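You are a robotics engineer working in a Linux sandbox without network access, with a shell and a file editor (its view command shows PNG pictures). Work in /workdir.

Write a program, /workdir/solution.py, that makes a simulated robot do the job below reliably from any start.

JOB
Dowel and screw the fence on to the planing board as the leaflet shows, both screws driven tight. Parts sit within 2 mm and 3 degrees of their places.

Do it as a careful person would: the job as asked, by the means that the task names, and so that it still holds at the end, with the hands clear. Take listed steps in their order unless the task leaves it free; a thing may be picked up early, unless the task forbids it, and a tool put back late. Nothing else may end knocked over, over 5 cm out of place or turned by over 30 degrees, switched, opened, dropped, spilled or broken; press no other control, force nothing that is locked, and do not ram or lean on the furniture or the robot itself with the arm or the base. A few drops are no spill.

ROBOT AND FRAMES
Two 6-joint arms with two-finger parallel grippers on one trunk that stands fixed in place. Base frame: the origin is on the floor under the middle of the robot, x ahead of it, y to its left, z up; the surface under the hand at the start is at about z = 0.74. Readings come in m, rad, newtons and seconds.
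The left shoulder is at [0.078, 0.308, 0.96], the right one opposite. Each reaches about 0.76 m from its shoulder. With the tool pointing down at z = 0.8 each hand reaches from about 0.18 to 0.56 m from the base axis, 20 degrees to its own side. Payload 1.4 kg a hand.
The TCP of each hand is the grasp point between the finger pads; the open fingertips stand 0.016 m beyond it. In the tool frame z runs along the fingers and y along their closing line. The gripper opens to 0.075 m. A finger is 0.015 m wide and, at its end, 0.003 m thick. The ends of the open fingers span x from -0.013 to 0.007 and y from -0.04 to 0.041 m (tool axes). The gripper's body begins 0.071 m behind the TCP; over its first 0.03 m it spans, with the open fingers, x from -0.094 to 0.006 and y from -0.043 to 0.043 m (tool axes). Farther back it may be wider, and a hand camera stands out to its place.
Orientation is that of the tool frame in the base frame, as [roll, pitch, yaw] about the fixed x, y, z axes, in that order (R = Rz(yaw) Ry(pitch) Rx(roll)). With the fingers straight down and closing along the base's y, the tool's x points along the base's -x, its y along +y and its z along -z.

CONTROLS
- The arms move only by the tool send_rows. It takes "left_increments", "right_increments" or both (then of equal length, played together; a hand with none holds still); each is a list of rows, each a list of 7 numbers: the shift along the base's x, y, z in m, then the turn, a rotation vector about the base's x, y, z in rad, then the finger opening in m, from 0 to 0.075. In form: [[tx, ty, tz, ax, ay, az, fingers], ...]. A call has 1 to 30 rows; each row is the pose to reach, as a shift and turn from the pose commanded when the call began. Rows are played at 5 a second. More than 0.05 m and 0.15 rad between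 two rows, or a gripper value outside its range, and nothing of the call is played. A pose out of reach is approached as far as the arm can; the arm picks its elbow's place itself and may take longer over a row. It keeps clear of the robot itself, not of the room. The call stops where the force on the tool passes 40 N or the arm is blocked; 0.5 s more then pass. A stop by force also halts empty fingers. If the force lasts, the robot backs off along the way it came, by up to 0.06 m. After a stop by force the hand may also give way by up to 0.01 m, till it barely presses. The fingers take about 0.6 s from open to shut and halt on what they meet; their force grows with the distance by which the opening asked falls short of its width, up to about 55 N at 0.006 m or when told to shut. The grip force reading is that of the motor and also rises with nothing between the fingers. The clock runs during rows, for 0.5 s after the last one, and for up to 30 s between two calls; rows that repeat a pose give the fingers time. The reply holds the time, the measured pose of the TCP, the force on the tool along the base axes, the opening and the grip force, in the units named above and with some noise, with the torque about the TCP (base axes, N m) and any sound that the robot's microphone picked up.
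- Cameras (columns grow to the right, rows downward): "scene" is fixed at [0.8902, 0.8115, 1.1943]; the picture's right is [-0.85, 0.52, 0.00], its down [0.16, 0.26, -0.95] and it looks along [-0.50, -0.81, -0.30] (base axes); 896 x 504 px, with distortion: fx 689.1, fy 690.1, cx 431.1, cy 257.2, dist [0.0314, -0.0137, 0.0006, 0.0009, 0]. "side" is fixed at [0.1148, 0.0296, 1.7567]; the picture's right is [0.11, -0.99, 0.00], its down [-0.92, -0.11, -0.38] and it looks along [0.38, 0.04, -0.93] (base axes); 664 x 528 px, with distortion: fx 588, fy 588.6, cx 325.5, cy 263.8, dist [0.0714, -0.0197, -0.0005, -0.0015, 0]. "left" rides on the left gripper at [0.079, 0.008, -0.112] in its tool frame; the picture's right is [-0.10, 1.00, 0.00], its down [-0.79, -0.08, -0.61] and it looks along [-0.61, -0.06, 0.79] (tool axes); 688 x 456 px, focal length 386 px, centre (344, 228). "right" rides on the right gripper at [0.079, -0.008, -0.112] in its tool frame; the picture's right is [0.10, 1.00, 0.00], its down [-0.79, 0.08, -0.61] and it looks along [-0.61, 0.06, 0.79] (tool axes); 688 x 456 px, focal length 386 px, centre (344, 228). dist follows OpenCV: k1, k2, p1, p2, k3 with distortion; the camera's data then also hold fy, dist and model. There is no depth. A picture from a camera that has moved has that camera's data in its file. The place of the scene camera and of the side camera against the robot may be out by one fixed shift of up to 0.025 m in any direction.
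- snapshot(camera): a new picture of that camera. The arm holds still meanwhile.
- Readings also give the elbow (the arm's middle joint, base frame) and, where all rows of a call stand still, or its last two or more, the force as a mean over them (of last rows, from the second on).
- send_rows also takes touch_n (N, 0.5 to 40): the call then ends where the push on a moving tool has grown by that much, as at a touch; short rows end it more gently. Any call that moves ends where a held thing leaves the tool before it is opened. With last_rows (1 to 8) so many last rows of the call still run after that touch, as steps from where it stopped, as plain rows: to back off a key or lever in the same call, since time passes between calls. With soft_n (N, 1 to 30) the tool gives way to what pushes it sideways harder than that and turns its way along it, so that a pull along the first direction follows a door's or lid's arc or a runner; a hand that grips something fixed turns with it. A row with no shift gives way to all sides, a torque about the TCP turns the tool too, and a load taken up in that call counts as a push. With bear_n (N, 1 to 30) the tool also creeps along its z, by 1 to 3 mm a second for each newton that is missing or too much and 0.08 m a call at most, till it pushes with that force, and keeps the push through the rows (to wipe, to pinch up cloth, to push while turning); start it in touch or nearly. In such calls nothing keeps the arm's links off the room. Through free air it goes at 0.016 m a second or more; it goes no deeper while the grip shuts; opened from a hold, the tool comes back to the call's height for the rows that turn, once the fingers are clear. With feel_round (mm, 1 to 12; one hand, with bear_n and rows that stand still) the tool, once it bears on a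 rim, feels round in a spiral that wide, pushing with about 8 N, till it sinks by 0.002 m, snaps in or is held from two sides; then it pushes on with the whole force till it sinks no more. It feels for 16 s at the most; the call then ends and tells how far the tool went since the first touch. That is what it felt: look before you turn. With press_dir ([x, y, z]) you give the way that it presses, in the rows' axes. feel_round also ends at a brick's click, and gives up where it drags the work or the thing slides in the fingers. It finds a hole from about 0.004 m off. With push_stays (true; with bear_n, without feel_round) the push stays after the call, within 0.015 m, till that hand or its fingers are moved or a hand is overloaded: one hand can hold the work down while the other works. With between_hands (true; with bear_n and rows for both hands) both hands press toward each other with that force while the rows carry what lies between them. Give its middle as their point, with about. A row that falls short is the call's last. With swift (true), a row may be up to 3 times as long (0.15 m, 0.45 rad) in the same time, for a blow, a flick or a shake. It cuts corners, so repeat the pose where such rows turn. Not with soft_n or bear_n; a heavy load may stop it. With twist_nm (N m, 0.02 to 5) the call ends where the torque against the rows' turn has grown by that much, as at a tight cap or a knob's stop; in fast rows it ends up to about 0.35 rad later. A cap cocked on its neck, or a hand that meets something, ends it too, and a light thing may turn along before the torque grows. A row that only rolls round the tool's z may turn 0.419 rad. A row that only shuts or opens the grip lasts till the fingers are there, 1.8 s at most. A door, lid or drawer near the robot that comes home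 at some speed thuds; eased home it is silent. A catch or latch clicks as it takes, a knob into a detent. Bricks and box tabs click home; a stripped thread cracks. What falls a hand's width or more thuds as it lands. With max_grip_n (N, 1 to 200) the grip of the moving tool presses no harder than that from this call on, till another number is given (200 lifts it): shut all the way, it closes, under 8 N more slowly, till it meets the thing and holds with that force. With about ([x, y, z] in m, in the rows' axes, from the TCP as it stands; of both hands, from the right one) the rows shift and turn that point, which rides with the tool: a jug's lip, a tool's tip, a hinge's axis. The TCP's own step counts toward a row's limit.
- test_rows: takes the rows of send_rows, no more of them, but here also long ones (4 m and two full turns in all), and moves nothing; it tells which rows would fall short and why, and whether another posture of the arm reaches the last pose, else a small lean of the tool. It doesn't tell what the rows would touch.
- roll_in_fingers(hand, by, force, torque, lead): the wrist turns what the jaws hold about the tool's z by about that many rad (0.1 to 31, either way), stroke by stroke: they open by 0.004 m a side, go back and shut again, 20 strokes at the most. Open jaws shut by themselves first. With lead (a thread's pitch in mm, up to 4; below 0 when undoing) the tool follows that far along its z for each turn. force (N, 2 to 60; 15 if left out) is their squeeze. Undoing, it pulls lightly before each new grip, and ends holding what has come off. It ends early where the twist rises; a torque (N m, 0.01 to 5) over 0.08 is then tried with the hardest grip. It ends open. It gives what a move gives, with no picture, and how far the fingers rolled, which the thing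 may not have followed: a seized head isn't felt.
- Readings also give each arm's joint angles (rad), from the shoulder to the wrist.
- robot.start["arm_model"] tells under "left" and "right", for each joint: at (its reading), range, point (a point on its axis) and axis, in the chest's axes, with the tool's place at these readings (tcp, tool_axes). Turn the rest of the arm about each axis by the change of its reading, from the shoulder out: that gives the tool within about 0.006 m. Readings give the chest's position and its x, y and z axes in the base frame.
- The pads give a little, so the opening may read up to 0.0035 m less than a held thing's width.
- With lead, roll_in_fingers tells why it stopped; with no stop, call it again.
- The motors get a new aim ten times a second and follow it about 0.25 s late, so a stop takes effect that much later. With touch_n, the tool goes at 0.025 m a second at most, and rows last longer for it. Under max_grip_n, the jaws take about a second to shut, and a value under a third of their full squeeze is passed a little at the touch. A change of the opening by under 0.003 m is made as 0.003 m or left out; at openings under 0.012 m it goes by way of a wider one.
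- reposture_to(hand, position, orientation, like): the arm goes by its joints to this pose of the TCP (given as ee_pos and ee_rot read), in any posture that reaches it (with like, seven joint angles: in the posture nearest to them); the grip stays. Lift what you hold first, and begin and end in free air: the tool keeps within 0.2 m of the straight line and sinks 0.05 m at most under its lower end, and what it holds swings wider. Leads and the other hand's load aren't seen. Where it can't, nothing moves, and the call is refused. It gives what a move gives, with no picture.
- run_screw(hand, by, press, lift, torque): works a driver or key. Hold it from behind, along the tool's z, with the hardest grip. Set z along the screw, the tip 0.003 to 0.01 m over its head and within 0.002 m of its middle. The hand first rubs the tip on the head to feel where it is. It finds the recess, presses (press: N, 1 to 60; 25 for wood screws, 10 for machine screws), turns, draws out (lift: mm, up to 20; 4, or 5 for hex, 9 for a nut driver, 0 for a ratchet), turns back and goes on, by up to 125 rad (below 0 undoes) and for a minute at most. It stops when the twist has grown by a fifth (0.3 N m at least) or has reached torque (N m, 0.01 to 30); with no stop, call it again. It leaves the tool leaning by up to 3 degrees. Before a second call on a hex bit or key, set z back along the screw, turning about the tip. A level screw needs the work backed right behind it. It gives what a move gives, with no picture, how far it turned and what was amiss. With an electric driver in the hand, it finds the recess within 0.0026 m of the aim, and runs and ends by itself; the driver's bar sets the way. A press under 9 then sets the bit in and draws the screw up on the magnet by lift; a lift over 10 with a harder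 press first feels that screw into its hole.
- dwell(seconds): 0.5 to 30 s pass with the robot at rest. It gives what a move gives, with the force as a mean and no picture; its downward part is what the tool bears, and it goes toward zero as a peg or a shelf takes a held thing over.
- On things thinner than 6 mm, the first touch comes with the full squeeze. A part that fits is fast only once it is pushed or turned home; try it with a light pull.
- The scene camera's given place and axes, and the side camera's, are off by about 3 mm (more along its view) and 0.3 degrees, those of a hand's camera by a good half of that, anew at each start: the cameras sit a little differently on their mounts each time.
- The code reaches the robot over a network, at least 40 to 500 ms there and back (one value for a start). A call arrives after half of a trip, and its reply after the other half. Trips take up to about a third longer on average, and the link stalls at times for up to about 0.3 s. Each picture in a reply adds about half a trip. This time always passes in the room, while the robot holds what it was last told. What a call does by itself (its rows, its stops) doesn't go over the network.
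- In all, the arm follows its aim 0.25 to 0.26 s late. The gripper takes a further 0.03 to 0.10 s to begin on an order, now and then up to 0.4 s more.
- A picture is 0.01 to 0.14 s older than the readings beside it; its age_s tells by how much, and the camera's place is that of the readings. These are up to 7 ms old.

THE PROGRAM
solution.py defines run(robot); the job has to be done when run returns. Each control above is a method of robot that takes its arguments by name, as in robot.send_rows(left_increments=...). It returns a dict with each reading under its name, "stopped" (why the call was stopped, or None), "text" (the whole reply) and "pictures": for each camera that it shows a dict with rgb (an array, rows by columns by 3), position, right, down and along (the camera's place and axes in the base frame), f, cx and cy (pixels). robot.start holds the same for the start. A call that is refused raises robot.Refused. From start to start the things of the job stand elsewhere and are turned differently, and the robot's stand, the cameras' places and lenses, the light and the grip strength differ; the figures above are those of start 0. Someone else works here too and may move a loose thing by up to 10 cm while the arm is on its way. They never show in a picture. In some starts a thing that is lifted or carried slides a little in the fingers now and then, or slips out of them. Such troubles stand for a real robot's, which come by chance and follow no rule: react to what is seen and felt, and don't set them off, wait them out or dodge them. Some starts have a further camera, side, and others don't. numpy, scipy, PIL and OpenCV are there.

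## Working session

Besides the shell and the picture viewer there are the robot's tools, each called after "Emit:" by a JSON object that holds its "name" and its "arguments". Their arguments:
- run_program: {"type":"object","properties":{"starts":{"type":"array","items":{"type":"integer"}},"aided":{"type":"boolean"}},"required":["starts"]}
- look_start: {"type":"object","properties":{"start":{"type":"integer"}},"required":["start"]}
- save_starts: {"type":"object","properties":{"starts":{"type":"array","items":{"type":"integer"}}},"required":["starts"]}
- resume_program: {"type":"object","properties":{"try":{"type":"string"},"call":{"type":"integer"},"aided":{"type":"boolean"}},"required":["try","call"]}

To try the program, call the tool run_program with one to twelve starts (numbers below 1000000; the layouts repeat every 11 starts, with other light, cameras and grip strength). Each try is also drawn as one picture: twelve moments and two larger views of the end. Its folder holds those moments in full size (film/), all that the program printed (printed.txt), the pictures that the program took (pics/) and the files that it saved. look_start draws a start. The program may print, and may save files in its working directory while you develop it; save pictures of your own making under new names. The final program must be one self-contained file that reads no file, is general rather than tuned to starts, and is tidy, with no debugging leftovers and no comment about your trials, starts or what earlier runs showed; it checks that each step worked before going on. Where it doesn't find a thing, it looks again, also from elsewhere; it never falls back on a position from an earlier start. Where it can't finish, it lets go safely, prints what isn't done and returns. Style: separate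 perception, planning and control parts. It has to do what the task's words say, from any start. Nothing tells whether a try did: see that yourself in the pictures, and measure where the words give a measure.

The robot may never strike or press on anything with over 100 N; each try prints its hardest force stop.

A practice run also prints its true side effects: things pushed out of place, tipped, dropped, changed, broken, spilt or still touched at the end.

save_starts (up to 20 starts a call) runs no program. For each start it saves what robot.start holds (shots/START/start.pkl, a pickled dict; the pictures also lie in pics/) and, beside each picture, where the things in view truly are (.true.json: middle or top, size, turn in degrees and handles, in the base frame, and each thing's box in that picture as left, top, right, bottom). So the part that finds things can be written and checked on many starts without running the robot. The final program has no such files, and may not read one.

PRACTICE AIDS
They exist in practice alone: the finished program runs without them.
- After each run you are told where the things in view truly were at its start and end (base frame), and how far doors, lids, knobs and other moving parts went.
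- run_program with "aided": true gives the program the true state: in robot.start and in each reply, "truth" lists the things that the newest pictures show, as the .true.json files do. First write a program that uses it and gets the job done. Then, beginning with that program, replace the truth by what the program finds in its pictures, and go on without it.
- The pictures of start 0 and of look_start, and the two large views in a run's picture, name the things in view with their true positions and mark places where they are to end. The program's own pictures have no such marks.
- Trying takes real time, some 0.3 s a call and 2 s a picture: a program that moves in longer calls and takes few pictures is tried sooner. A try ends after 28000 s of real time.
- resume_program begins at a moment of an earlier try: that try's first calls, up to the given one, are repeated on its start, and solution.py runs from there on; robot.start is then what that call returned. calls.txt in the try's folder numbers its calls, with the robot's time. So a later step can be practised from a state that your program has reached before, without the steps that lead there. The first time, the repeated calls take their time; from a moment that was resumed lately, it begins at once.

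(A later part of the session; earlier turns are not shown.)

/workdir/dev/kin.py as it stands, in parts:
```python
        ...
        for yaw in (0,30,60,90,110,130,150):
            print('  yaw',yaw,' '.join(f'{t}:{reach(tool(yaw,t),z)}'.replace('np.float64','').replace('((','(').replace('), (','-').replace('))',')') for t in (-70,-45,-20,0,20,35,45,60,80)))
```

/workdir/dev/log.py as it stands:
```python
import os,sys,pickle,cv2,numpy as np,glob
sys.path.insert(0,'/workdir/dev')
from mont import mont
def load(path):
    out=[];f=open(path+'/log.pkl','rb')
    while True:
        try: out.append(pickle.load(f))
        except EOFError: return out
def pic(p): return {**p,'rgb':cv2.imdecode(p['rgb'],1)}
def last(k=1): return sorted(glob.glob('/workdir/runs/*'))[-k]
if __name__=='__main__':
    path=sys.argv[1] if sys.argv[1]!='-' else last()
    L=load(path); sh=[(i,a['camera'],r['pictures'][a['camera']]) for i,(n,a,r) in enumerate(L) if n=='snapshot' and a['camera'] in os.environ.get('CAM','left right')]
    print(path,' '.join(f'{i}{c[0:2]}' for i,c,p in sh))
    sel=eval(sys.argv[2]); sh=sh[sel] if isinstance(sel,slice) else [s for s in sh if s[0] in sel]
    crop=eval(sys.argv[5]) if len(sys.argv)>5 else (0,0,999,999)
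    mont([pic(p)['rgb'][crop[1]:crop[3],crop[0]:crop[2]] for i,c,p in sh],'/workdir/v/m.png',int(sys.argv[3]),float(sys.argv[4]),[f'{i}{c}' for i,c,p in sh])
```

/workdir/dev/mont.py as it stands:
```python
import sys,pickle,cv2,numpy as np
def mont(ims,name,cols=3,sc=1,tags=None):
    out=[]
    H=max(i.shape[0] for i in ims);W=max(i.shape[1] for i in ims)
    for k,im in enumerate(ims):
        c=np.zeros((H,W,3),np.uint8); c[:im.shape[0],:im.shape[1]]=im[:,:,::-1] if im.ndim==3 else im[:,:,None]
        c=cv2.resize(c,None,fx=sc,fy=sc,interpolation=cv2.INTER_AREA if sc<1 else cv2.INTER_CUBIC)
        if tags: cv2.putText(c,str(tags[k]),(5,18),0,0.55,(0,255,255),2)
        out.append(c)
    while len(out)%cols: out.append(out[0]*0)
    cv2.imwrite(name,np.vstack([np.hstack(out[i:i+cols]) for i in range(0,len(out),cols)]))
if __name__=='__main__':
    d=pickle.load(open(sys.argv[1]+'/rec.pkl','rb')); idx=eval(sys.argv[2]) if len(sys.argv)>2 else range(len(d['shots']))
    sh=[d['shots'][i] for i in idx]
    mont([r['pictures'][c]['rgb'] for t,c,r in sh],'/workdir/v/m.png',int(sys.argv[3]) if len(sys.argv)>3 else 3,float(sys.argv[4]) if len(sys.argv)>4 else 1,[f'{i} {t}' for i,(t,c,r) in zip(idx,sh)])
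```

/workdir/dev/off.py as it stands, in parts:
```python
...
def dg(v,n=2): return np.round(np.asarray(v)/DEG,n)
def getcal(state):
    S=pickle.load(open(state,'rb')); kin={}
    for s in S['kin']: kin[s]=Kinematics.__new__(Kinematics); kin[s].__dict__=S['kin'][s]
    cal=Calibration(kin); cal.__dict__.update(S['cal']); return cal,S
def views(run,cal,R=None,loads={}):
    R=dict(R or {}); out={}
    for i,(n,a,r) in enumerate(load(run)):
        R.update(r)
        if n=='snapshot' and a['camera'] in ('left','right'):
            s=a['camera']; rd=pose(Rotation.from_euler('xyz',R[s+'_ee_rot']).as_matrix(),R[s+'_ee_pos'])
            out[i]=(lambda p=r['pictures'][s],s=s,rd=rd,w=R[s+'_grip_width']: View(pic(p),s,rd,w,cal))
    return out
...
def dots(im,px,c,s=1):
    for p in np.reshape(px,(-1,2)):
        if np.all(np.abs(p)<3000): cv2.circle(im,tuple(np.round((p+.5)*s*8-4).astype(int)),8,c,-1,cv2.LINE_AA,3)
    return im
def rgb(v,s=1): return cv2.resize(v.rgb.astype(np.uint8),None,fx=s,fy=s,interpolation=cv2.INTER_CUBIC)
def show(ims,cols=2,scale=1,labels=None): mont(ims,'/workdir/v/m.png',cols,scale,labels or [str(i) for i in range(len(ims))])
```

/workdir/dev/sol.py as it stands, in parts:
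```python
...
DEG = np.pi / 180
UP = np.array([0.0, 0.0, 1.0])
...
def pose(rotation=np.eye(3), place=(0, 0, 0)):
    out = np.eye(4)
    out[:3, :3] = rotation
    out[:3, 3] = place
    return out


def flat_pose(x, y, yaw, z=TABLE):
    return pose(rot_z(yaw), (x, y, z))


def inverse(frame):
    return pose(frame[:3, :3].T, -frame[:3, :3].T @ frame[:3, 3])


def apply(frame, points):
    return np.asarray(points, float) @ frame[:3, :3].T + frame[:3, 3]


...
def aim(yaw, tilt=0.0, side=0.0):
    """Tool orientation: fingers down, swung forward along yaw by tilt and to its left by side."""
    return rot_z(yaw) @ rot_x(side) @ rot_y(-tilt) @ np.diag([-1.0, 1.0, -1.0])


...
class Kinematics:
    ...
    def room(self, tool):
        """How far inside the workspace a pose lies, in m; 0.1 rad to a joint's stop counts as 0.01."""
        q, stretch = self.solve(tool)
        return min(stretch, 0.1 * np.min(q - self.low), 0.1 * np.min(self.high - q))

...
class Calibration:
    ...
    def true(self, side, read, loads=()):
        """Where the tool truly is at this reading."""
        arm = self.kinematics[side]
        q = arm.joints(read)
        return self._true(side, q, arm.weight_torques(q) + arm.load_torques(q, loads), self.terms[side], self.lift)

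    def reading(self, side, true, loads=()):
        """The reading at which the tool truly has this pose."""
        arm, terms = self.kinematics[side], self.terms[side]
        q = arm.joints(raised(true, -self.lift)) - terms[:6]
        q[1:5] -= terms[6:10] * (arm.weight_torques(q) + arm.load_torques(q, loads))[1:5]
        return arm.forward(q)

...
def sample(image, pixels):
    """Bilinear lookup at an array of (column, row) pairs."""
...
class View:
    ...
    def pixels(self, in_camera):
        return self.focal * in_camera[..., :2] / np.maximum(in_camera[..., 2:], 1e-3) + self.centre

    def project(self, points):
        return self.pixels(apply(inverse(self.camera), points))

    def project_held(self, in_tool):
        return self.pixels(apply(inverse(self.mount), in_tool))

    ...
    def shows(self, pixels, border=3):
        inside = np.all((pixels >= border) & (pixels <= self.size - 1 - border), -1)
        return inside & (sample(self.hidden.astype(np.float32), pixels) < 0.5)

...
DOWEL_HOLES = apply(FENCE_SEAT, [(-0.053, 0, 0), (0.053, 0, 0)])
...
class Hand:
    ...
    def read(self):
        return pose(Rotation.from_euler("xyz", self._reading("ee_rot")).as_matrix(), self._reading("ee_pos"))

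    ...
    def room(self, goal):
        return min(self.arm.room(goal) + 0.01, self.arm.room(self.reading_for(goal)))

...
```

View /workdir/v/m.png

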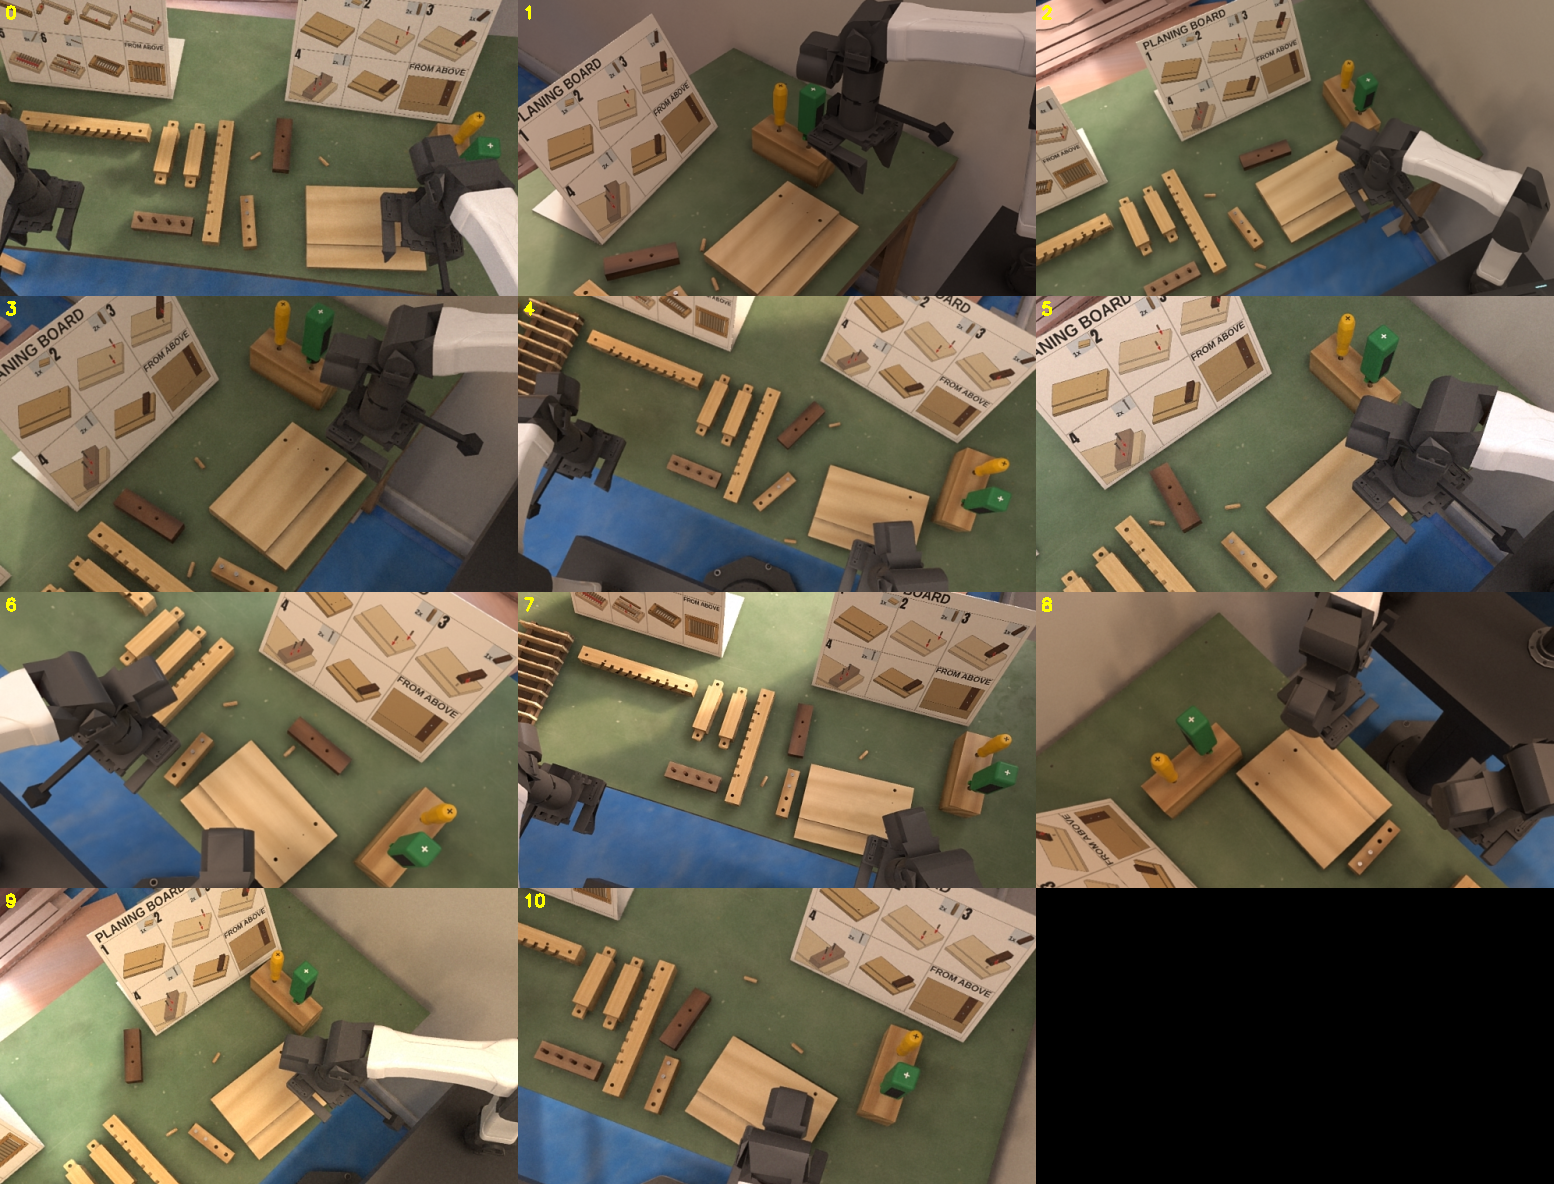

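```bash
kill -- -$(cat /tmp/bash_jobs.1000/33ff11d9c305/pid); cd /workdir; cat > /tmp/c.py <<'EOF'
exec(open('/workdir/dev/off.py').read())
for k in (0,2,3,10):
    cal,S=getcal(f'runs/018_start{k}/state24.pkl'); arm=cal.kinematics['right']
    out=[]
    for tilt in (0,10,20,30,40,45,50,53,56):
        R=aim(0,tilt*DEG); r=.4
        while r<.9:
            g=pose(R,np.array([.06+r,-.3,.7405])-R@[.0065,0,.017])
            if arm.room(g)<0 or arm.room(cal.reading('right',g))<1e-5: break
            r+=.001
        out.append(round(r,3))
    print(k,out,dg(cal.terms['right'][:10]))
print(dg(arm.low,0),dg(arm.high,0),arm.upper,arm.fore,arm.wrist,arm.hand,arm.base,arm.shoulder)
EOF
timeout 100 python3 /tmp/c.py
```

```text
0 [0.485, 0.53, 0.575, 0.621, 0.663, 0.683, 0.701, 0.711, 0.72] [ 0.46  0.01 -0.55 -0.41  0.37 -2.31  0.03  0.08  0.71  0.22]
2 [0.485, 0.53, 0.576, 0.621, 0.663, 0.683, 0.701, 0.711, 0.721] [ 0.44 -0.65 -0.29 -1.45 -0.3   1.99  0.04  0.12  0.67  0.33]
3 [0.485, 0.53, 0.576, 0.621, 0.663, 0.683, 0.701, 0.711, 0.721] [ 0.61 -0.62 -0.01 -1.02 -0.76 -0.1   0.04  0.09  0.81  0.23]
10 [0.485, 0.53, 0.576, 0.621, 0.663, 0.683, 0.701, 0.711, 0.721] [-0.74 -0.23 -0.3   2.32 -2.76 -1.77  0.02  0.07  0.67  0.25]
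[-148.  -88.    2.  -88.  -88. -118.] [173. 118. 175.  88.  88. 118.] 0.2640000746760749 [0.245 0.06 ] 0.07400095835545101 [0.0441 0.     0.1663] [ 0.0601 -0.3     0.9599] 0.01999049132718199
```

```bash
cd /workdir; cat >> dev/off.py <<'EOF'
import json,glob
def layout(k):
    T={}
    for f in glob.glob(f'/workdir/shots/{k}/pics/*.true.json'):
        for t in json.load(open(f))['things']:
            L=T.setdefault(t['name'],[])
            if not any(np.allclose(t['centre'],u['centre'],atol=.002) for u in L): L.append(t)
    return T
EOF
cat > /tmp/c.py <<'EOF'
exec(open('/workdir/dev/off.py').read())
for k in range(11):
    cal,S=getcal(f'runs/018_start{k}/state24.pkl'); arm=cal.kinematics['right']; T=layout(k)
    t=T['rebated birch bed'][0]; B=flat_pose(*t['centre'][:2],(t['yaw']-90)*DEG)
    out=[]
    for P in apply(B,DOWEL_HOLES):
        best=max((min(arm.room(pose(R,P+UP*z-R@[-.006,0,.028])) for z in (0,.02)),y) for y in range(-180,180,5) for R in [aim(y*DEG,-35*DEG)])
        out.append((round(best[0],3),best[1]))
    for s in T.get('wood screw',[]):
        P=np.r_[s['centre'][:2],.781+.159]
        best=max((min(arm.room(pose(R,P+UP*z)) for z in (0,.05)),y) for y in range(-60,90,5) for R in [aim(y*DEG,62*DEG)])
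        out.append((round(best[0],3),best[1]))
    d=T['electric cross screwdriver'][0]; P=np.r_[d['centre'][:2],.905]
    print(k,t['centre'][:2],t['yaw']-90,out,[s['centre'][:2] for s in T.get('wood screw',[])],d['centre'][:2],d['yaw'],round(arm.room(pose(aim(0,62*DEG),P)),3),arm.base)
EOF
timeout 100 python3 /tmp/c.py | sed 's/np.float64//g'
```

```text
0 [0.449, -0.182] 5.0 [((0.075), -95), ((0.054), -100), ((0.123), 60), ((0.117), 45)] [[0.443, 0.083], [0.473, 0.088]] [0.567, -0.371] 0.0 0.1 [ 0.0598 -0.3     0.9598]
1 [0.47, -0.165] 0.0 [((0.07), 105), ((0.055), 110), ((0.107), 40), ((0.09), 40)] [[0.503, 0.072], [0.532, 0.065]] [0.567, -0.371] 0.0 0.1 [ 0.0598 -0.3     0.9601]
2 [0.498, -0.112] 2.0 [((0.066), 115), ((0.036), -100), ((0.087), 40), ((0.065), 40)] [[0.504, 0.104], [0.533, 0.108]] [0.617, -0.321] 0.0 0.121 [ 0.0599 -0.2999  0.9599]
3 [0.495, -0.13] -2.0 [((0.066), -90), ((0.042), -100), ((0.125), 55), ((0.11), 40)] [[0.465, 0.071], [0.494, 0.076]] [0.617, -0.371] 0.0 0.124 [ 0.06   -0.3     0.9598]
4 [0.466, -0.182] 4.0 [((0.073), -95), ((0.054), -100), ((0.115), 25), ((0.12), 55)] [[0.446, 0.055], [0.473, 0.042]] [0.567, -0.371] 0.0 0.1 [ 0.06   -0.2999  0.9601]
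5 [0.433, -0.188] 1.0 [((0.079), -95), ((0.063), 105), ((0.121), 25), ((0.12), 35)] [[0.483, 0.035], [0.513, 0.036]] [0.567, -0.371] 0.0 0.1 [ 0.0603 -0.3     0.96  ]
6 [0.45, 0.013] -6.0 [((0.065), 135), ((0.044), -80), ((0.054), 50), ((0.035), 50)] [[0.457, 0.198], [0.487, 0.2]] [0.567, -0.221] 0.0 0.1 [ 0.06   -0.3001  0.96  ]
7 [0.49, -0.086] 4.0 [((0.064), -85), ((0.039), 125), ((0.101), 40), ((0.079), 40)] [[0.501, 0.085], [0.531, 0.086]] [0.617, -0.321] 0.0 0.121 [ 0.0601 -0.3     0.9602]
8 [0.46, -0.131] -1.0 [((0.071), -85), ((0.054), -95), ((0.118), 55), ((0.126), 35)] [[0.473, 0.036], [0.503, 0.037]] [0.567, -0.321] 0.0 0.097 [ 0.0599 -0.2999  0.9601]
9 [0.443, -0.07] -5.0 [((0.072), -75), ((0.058), 120), ((0.088), 45), ((0.066), 45)] [[0.481, 0.126], [0.511, 0.131]] [0.567, -0.271] 0.0 0.097 [ 0.0599 -0.2999  0.9601]
10 [0.461, -0.191] -11.0 [((0.076), -95), ((0.06), -100), ((0.104), 60), ((0.114), 20)] [[0.441, 0.018], [0.471, 0.019]] [0.567, -0.421] 0.0 0.106 [ 0.0601 -0.3     0.9599]
```

```bash
cd /workdir; for r in 009 010 011 012 013 014 015; do python3 dev/log.py runs/${r}_start0 "slice(0,1)" 1 1; done; cat > /tmp/d.py <<'EOF'
exec(open('/workdir/dev/off.py').read())
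def P(run,k):
    L=[(i,r['pictures'][a['camera']]) for i,(n,a,r) in enumerate(load(f'runs/{run}_start0')) if n=='snapshot' and a['camera'] in ('left','right')]
    return pic(L[k][1])['rgb']
show([P('014',-1),P('015',0),P('012',0),P('012',-1),P('013',1),P('009',-2)],2,1.1)
EOF
python3 /tmp/d.py
```

```text
runs/009_start0 2ri 4ri 6ri 8ri 11ri 14le 16le 18le 30ri 41ri
runs/010_start0 13le 16le 18le 21le 24le 28le 31le 34le
runs/011_start0 10le 13le 15le 17le 19le 22le 26le 29le 32le
runs/012_start0 10le 13le 15le 17le 19le 22le 26le 29le 32le
runs/013_start0 13le 23le 26le 28le 30le 33le 36le 39le 42le 45le 48le 51le 55le
runs/014_start0 2ri 13ri 15ri 17ri 28ri 32ri 34ri 38ri 40ri 43ri
runs/015_start0 12ri 14ri 17ri 20ri 21ri 33ri 34le 37ri 40ri 43ri 46ri 49ri 52ri 54le
```

View /workdir/v/m.png

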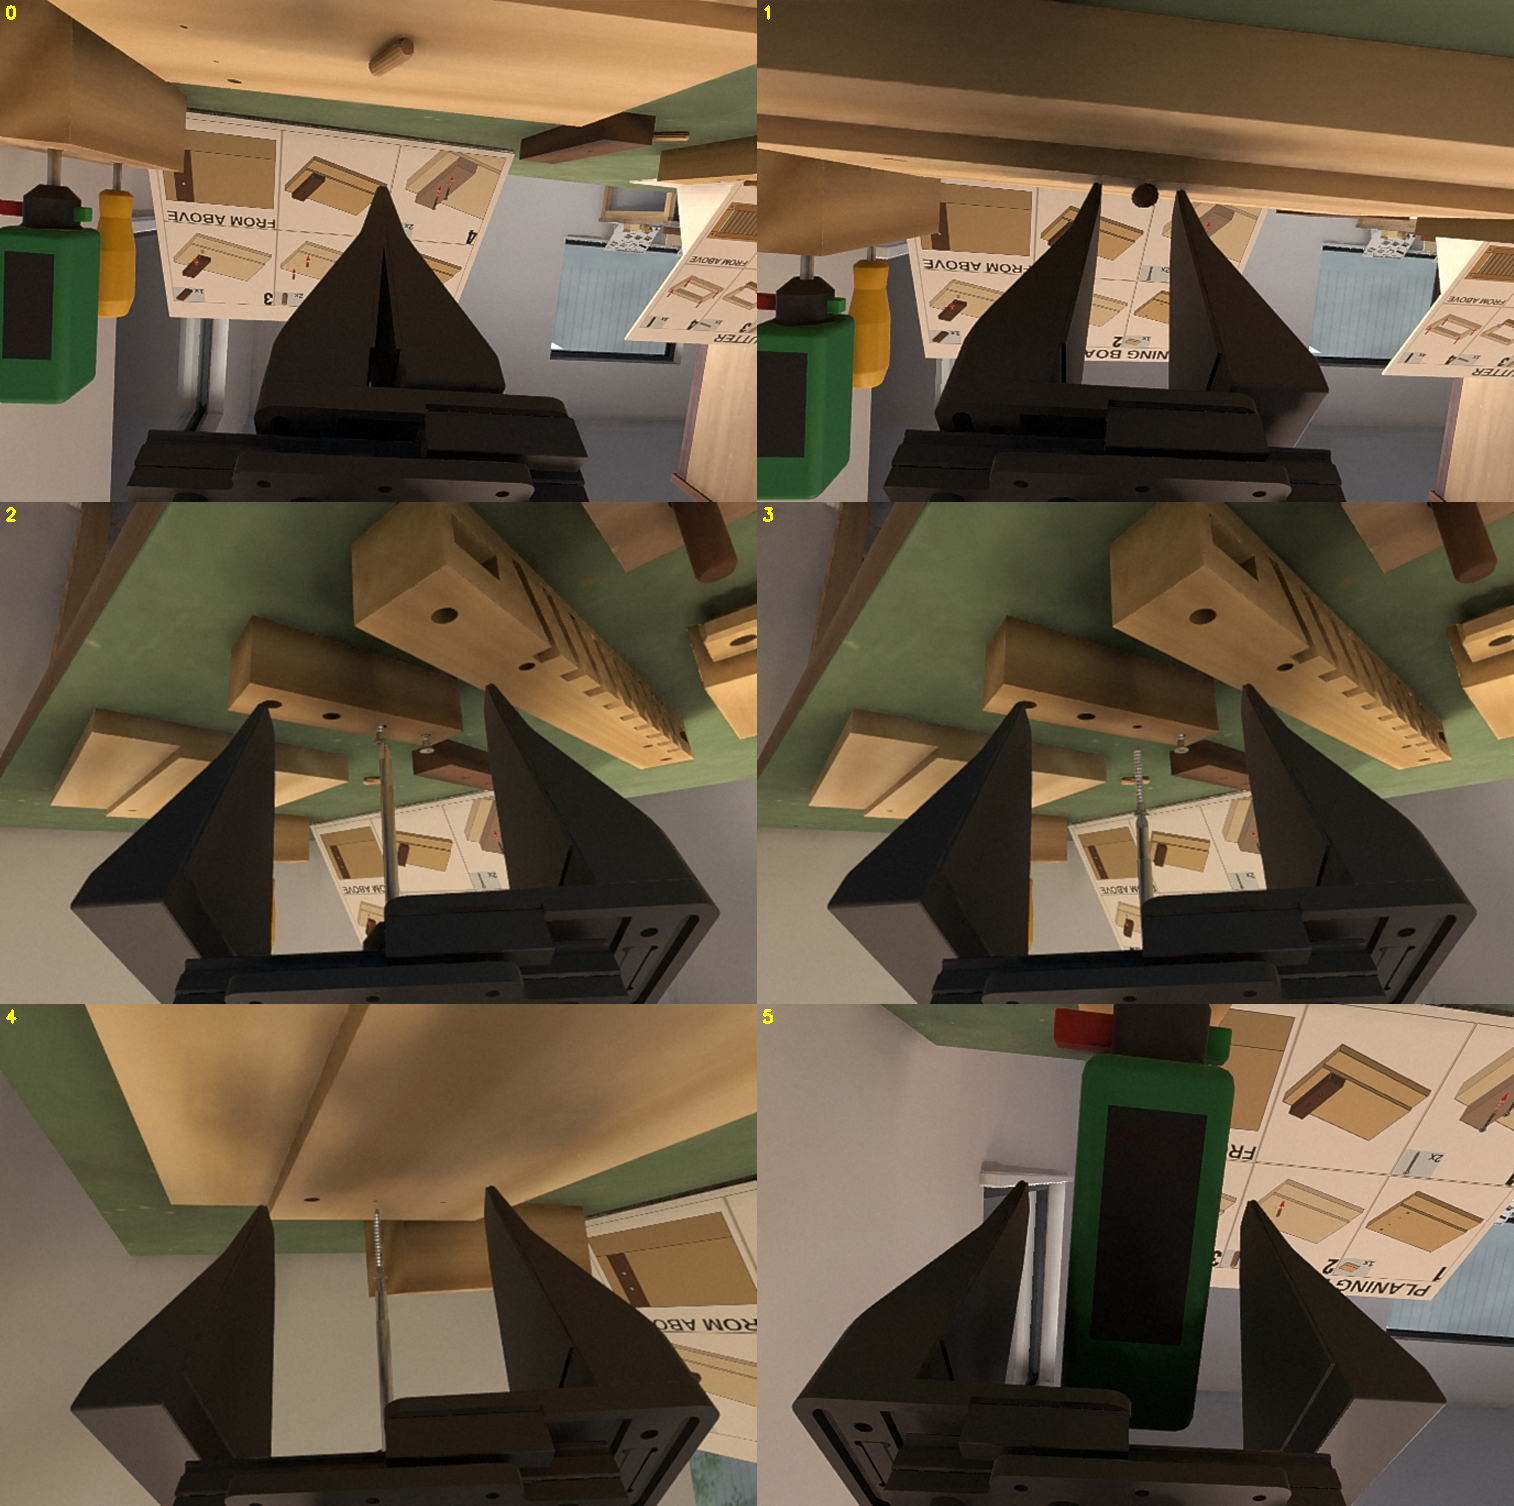

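```bash
cd /workdir; cat > /tmp/e.py <<'EOF'
exec(open('/workdir/dev/off.py').read())
from collections import defaultdict
for k in (0,2,3,4,5,7,8,9):
    cal,S=getcal(f'runs/018_start{k}/state24.pkl'); T=layout(k); D=defaultdict(list)
    V=[f() for f in views(f'runs/018_start{k}',cal).values()]
    def top(name,sz,z,off=0):
        out=[]
        for t in T.get(name,[]):
            F=flat_pose(*t['centre'][:2],(t['yaw']+off)*DEG); g=np.mgrid[-1:1:9j,-1:1:5j].reshape(2,-1).T*sz/2
            out.append(apply(F,np.c_[g,np.full(len(g),z)]))
        return np.concatenate(out) if out else np.zeros((0,3))
    P=dict(fence=top('walnut fence',np.array([.12,.025]),.022),peg=top('peg block',np.array([.12,.028]),.022),bed=top('rebated birch bed',np.array([.2,.08]),.024),dowel=top('wooden dowel',np.array([.002,.015]),.005),
       screw=top('wood screw',np.array([.002,.002]),.041),driver=top('electric cross screwdriver',np.array([.02,.02]),.21),block=top('tool block',np.array([.17,.05]),.07))
    print(k)
    for n,p in P.items():
        rows=[]
        for v in V:
            px=v.project(p); ok=v.shows(px)&(apply(inverse(v.camera),p)[:,2]>.05)
            if ok.sum()>10: rows.append([np.median(sample(a,px[ok])) for a in (v.red,v.blue,v.light)])
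        if rows: rows=np.array(rows); print('  %-6s'%n,len(rows),' '.join(f'{c}[{np.percentile(rows[:,i],10):.2f} {np.median(rows[:,i]):.2f} {np.percentile(rows[:,i],90):.2f}]' for i,c in enumerate('rbl')))
EOF
timeout 300 python3 /tmp/e.py
```

```text
0
  fence  5 r[0.39 0.43 0.44] b[-0.02 0.02 0.07] l[-0.42 -0.32 -0.25]
  peg    2 r[0.33 0.33 0.34] b[-0.00 0.00 0.01] l[0.00 0.02 0.04]
  bed    11 r[0.26 0.27 0.28] b[-0.02 -0.01 -0.00] l[0.39 0.50 0.61]
  dowel  9 r[0.22 0.34 0.36] b[-0.11 -0.08 -0.06] l[-0.12 0.11 0.27]
  screw  7 r[0.25 0.31 0.32] b[-0.08 0.00 0.11] l[-0.03 0.20 0.33]
  driver 2 r[-0.64 -0.63 -0.61] b[-0.27 -0.27 -0.26] l[-0.22 -0.17 -0.12]
  block  4 r[0.32 0.35 0.37] b[-0.15 -0.12 -0.06] l[0.02 0.14 0.16]
2
  fence  5 r[0.35 0.41 0.42] b[0.01 0.01 0.10] l[-0.23 -0.07 -0.03]
  peg    2 r[0.32 0.32 0.32] b[0.00 0.01 0.02] l[0.14 0.19 0.24]
  bed    11 r[0.25 0.26 0.27] b[-0.03 -0.02 -0.00] l[0.48 0.56 0.62]
  dowel  7 r[0.32 0.33 0.35] b[-0.10 -0.09 -0.08] l[0.22 0.34 0.39]
  screw  8 r[0.24 0.27 0.30] b[-0.03 0.03 0.10] l[0.15 0.27 0.37]
  driver 2 r[-0.66 -0.62 -0.59] b[-0.29 -0.29 -0.29] l[-0.16 -0.15 -0.14]
3
  fence  7 r[0.29 0.40 0.42] b[-0.00 0.03 0.17] l[-0.22 -0.12 0.17]
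  peg    2 r[0.32 0.32 0.33] b[0.00 0.01 0.02] l[0.15 0.18 0.20]
  bed    11 r[0.26 0.26 0.28] b[-0.02 -0.02 -0.01] l[0.47 0.60 0.66]
  dowel  10 r[0.19 0.31 0.34] b[-0.08 -0.05 -0.03] l[-0.16 0.27 0.34]
  screw  7 r[0.30 0.32 0.33] b[-0.10 -0.09 -0.01] l[0.18 0.37 0.47]
  driver 1 r[-0.56 -0.56 -0.56] b[-0.26 -0.26 -0.26] l[0.04 0.04 0.04]
  block  4 r[0.31 0.33 0.34] b[-0.14 -0.09 -0.01] l[0.06 0.21 0.30]
4
  fence  6 r[0.39 0.44 0.46] b[-0.05 -0.01 0.07] l[-0.43 -0.31 -0.13]
  peg    2 r[0.33 0.34 0.34] b[-0.01 -0.01 -0.01] l[0.02 0.02 0.02]
  bed    11 r[0.25 0.27 0.28] b[-0.04 -0.02 -0.00] l[0.41 0.53 0.59]
  dowel  8 r[-0.01 0.06 0.31] b[-0.07 -0.03 0.03] l[-0.25 0.02 0.16]
  screw  7 r[0.14 0.31 0.35] b[-0.09 -0.07 0.04] l[-0.04 0.22 0.28]
  driver 2 r[-0.61 -0.59 -0.58] b[-0.27 -0.27 -0.26] l[-0.17 -0.07 0.03]
5
  fence  6 r[0.34 0.40 0.42] b[0.00 0.00 0.07] l[-0.38 -0.30 -0.06]
  peg    1 r[0.32 0.32 0.32] b[0.01 0.01 0.01] l[0.03 0.03 0.03]
  bed    11 r[0.26 0.27 0.29] b[-0.01 -0.01 -0.00] l[0.41 0.47 0.64]
  dowel  8 r[-0.03 -0.01 0.02] b[-0.01 -0.01 0.00] l[-0.27 -0.11 0.01]
  screw  7 r[-0.00 0.09 0.38] b[-0.14 -0.02 0.00] l[-0.01 0.09 0.12]
  driver 2 r[-0.62 -0.60 -0.59] b[-0.25 -0.23 -0.22] l[-0.14 -0.13 -0.12]
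7
  fence  6 r[0.29 0.32 0.34] b[0.08 0.10 0.13] l[-0.06 0.07 0.22]
  peg    2 r[0.30 0.31 0.32] b[0.00 0.00 0.00] l[0.10 0.15 0.20]
  bed    10 r[0.23 0.25 0.26] b[-0.02 -0.01 0.01] l[0.49 0.65 0.70]
  dowel  10 r[0.13 0.26 0.29] b[-0.03 -0.01 0.01] l[0.03 0.21 0.41]
  screw  8 r[0.22 0.28 0.34] b[-0.12 -0.01 0.11] l[0.29 0.49 0.56]
  driver 2 r[-0.63 -0.60 -0.58] b[-0.33 -0.32 -0.31] l[-0.19 -0.13 -0.07]
8
  fence  6 r[0.35 0.40 0.44] b[-0.00 0.06 0.12] l[-0.40 -0.25 -0.11]
  peg    1 r[0.32 0.32 0.32] b[-0.00 -0.00 -0.00] l[0.11 0.11 0.11]
  bed    11 r[0.26 0.27 0.27] b[-0.02 -0.02 -0.01] l[0.42 0.50 0.56]
  dowel  8 r[0.03 0.08 0.20] b[-0.04 -0.02 -0.00] l[-0.13 -0.03 0.17]
  screw  6 r[0.20 0.32 0.34] b[-0.11 -0.07 0.15] l[0.15 0.26 0.28]
  driver 2 r[-0.59 -0.59 -0.58] b[-0.23 -0.23 -0.23] l[0.02 0.10 0.19]
9
  fence  6 r[0.11 0.41 0.42] b[-0.01 0.01 0.10] l[-0.21 -0.19 0.19]
  bed    11 r[0.26 0.28 0.29] b[-0.02 -0.02 -0.01] l[0.43 0.56 0.65]
  dowel  10 r[-0.01 0.01 0.11] b[-0.05 -0.01 0.02] l[-0.27 -0.03 0.14]
  screw  8 r[-0.02 0.23 0.41] b[-0.15 -0.08 0.01] l[-0.01 0.06 0.14]
  driver 2 r[-0.59 -0.55 -0.51] b[-0.23 -0.19 -0.14] l[-0.10 -0.10 -0.09]
  block  4 r[0.34 0.36 0.38] b[-0.13 -0.10 -0.08] l[0.02 0.15 0.16]
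```

```bash
cd /workdir; cat > /tmp/f.py <<'EOF'
exec(open('/workdir/dev/off.py').read())
ims=[]
for k in range(11):
    cal,S=getcal(f'runs/018_start{k}/state24.pkl')
    V=[f() for f in views(f'runs/018_start{k}',cal).values()]
    out=[]
    for s in ('right','left'):
        W=[v for v in V if v.side==s]; v=W[0]
        m=np.max([w.rgb[...,0] for w in W],0)
        p=v.pixels(apply(inverse(v.given_mount),[0.0,0,.018])); q=v.project_held([0,0,.018])
        x0,y0=np.round(p).astype(int)-(25,20); c=m[y0:y0+50,x0:x0+50]
        dark=c<(np.median(c[:8])+c[40:,22:28].min())/2; rows=np.flatnonzero(dark.sum(1)>=3); top=rows[0]
        u=np.mean(np.nonzero(dark[top+1:top+5])[1])+x0
        out.append((np.array([u,top+y0-.5])-p).round(1)); out.append((np.array([u,top+y0-.5])-q).round(1))
        if k<4: ims.append(dots(cv2.resize(np.dstack([c]*3).astype(np.uint8),None,fx=4,fy=4,interpolation=cv2.INTER_CUBIC),p-(x0,y0),(255,0,0),4))
    print(k,*out,V[0].opening)
show(ims,8,1)
EOF
timeout 300 python3 /tmp/f.py
```

```text
0 [  0.5 -17.5] [  1.2 -14.8] [ -2.3 -11. ] [ -6.2 -10.4] 0.0
1 [ -1.8 -13.6] [  1.4 -13.9] [ -6.2 -12.2] [ -5.5 -13.6] 0.0
2 [ 4.6 -8. ] [  1.7 -10. ] [  4. -10.] [  0.5 -14.5] 0.0
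3 [  9.5 -11.1] [  7. -13.] [ -0.  -13.6] [ -5.3 -15.7] 0.0
4 [  2.1 -14.1] [  8.3 -11.6] [-4.6 -8.3] [-11.7  -7.9] 0.0
5 [  3.2 -12.9] [ 2.6 -8.8] [  1.7 -13.4] [ -2.6 -10. ] 0.0
6 [-0.6 -7.9] [  0.2 -10.3] [  3.3 -10.4] [  1.6 -16.1] 0.0
7 [ 2.3 -9.5] [  3.8 -11.1] [-1.5 -7.9] [ -1.9 -15.2] 0.0
8 [ 0.6 -2.8] [ 1.1 -9.8] [ 0.9 -7.2] [ -3.5 -14.3] 0.0
9 [ -3.7 -16.2] [  4.9 -11.2] [ 3.8 -7.3] [ -3.4 -12. ] 0.0
10 [ -1.3 -14.4] [  0.5 -13.4] [-1.2 -9.4] [ -3.1 -12.1] 0.0
```

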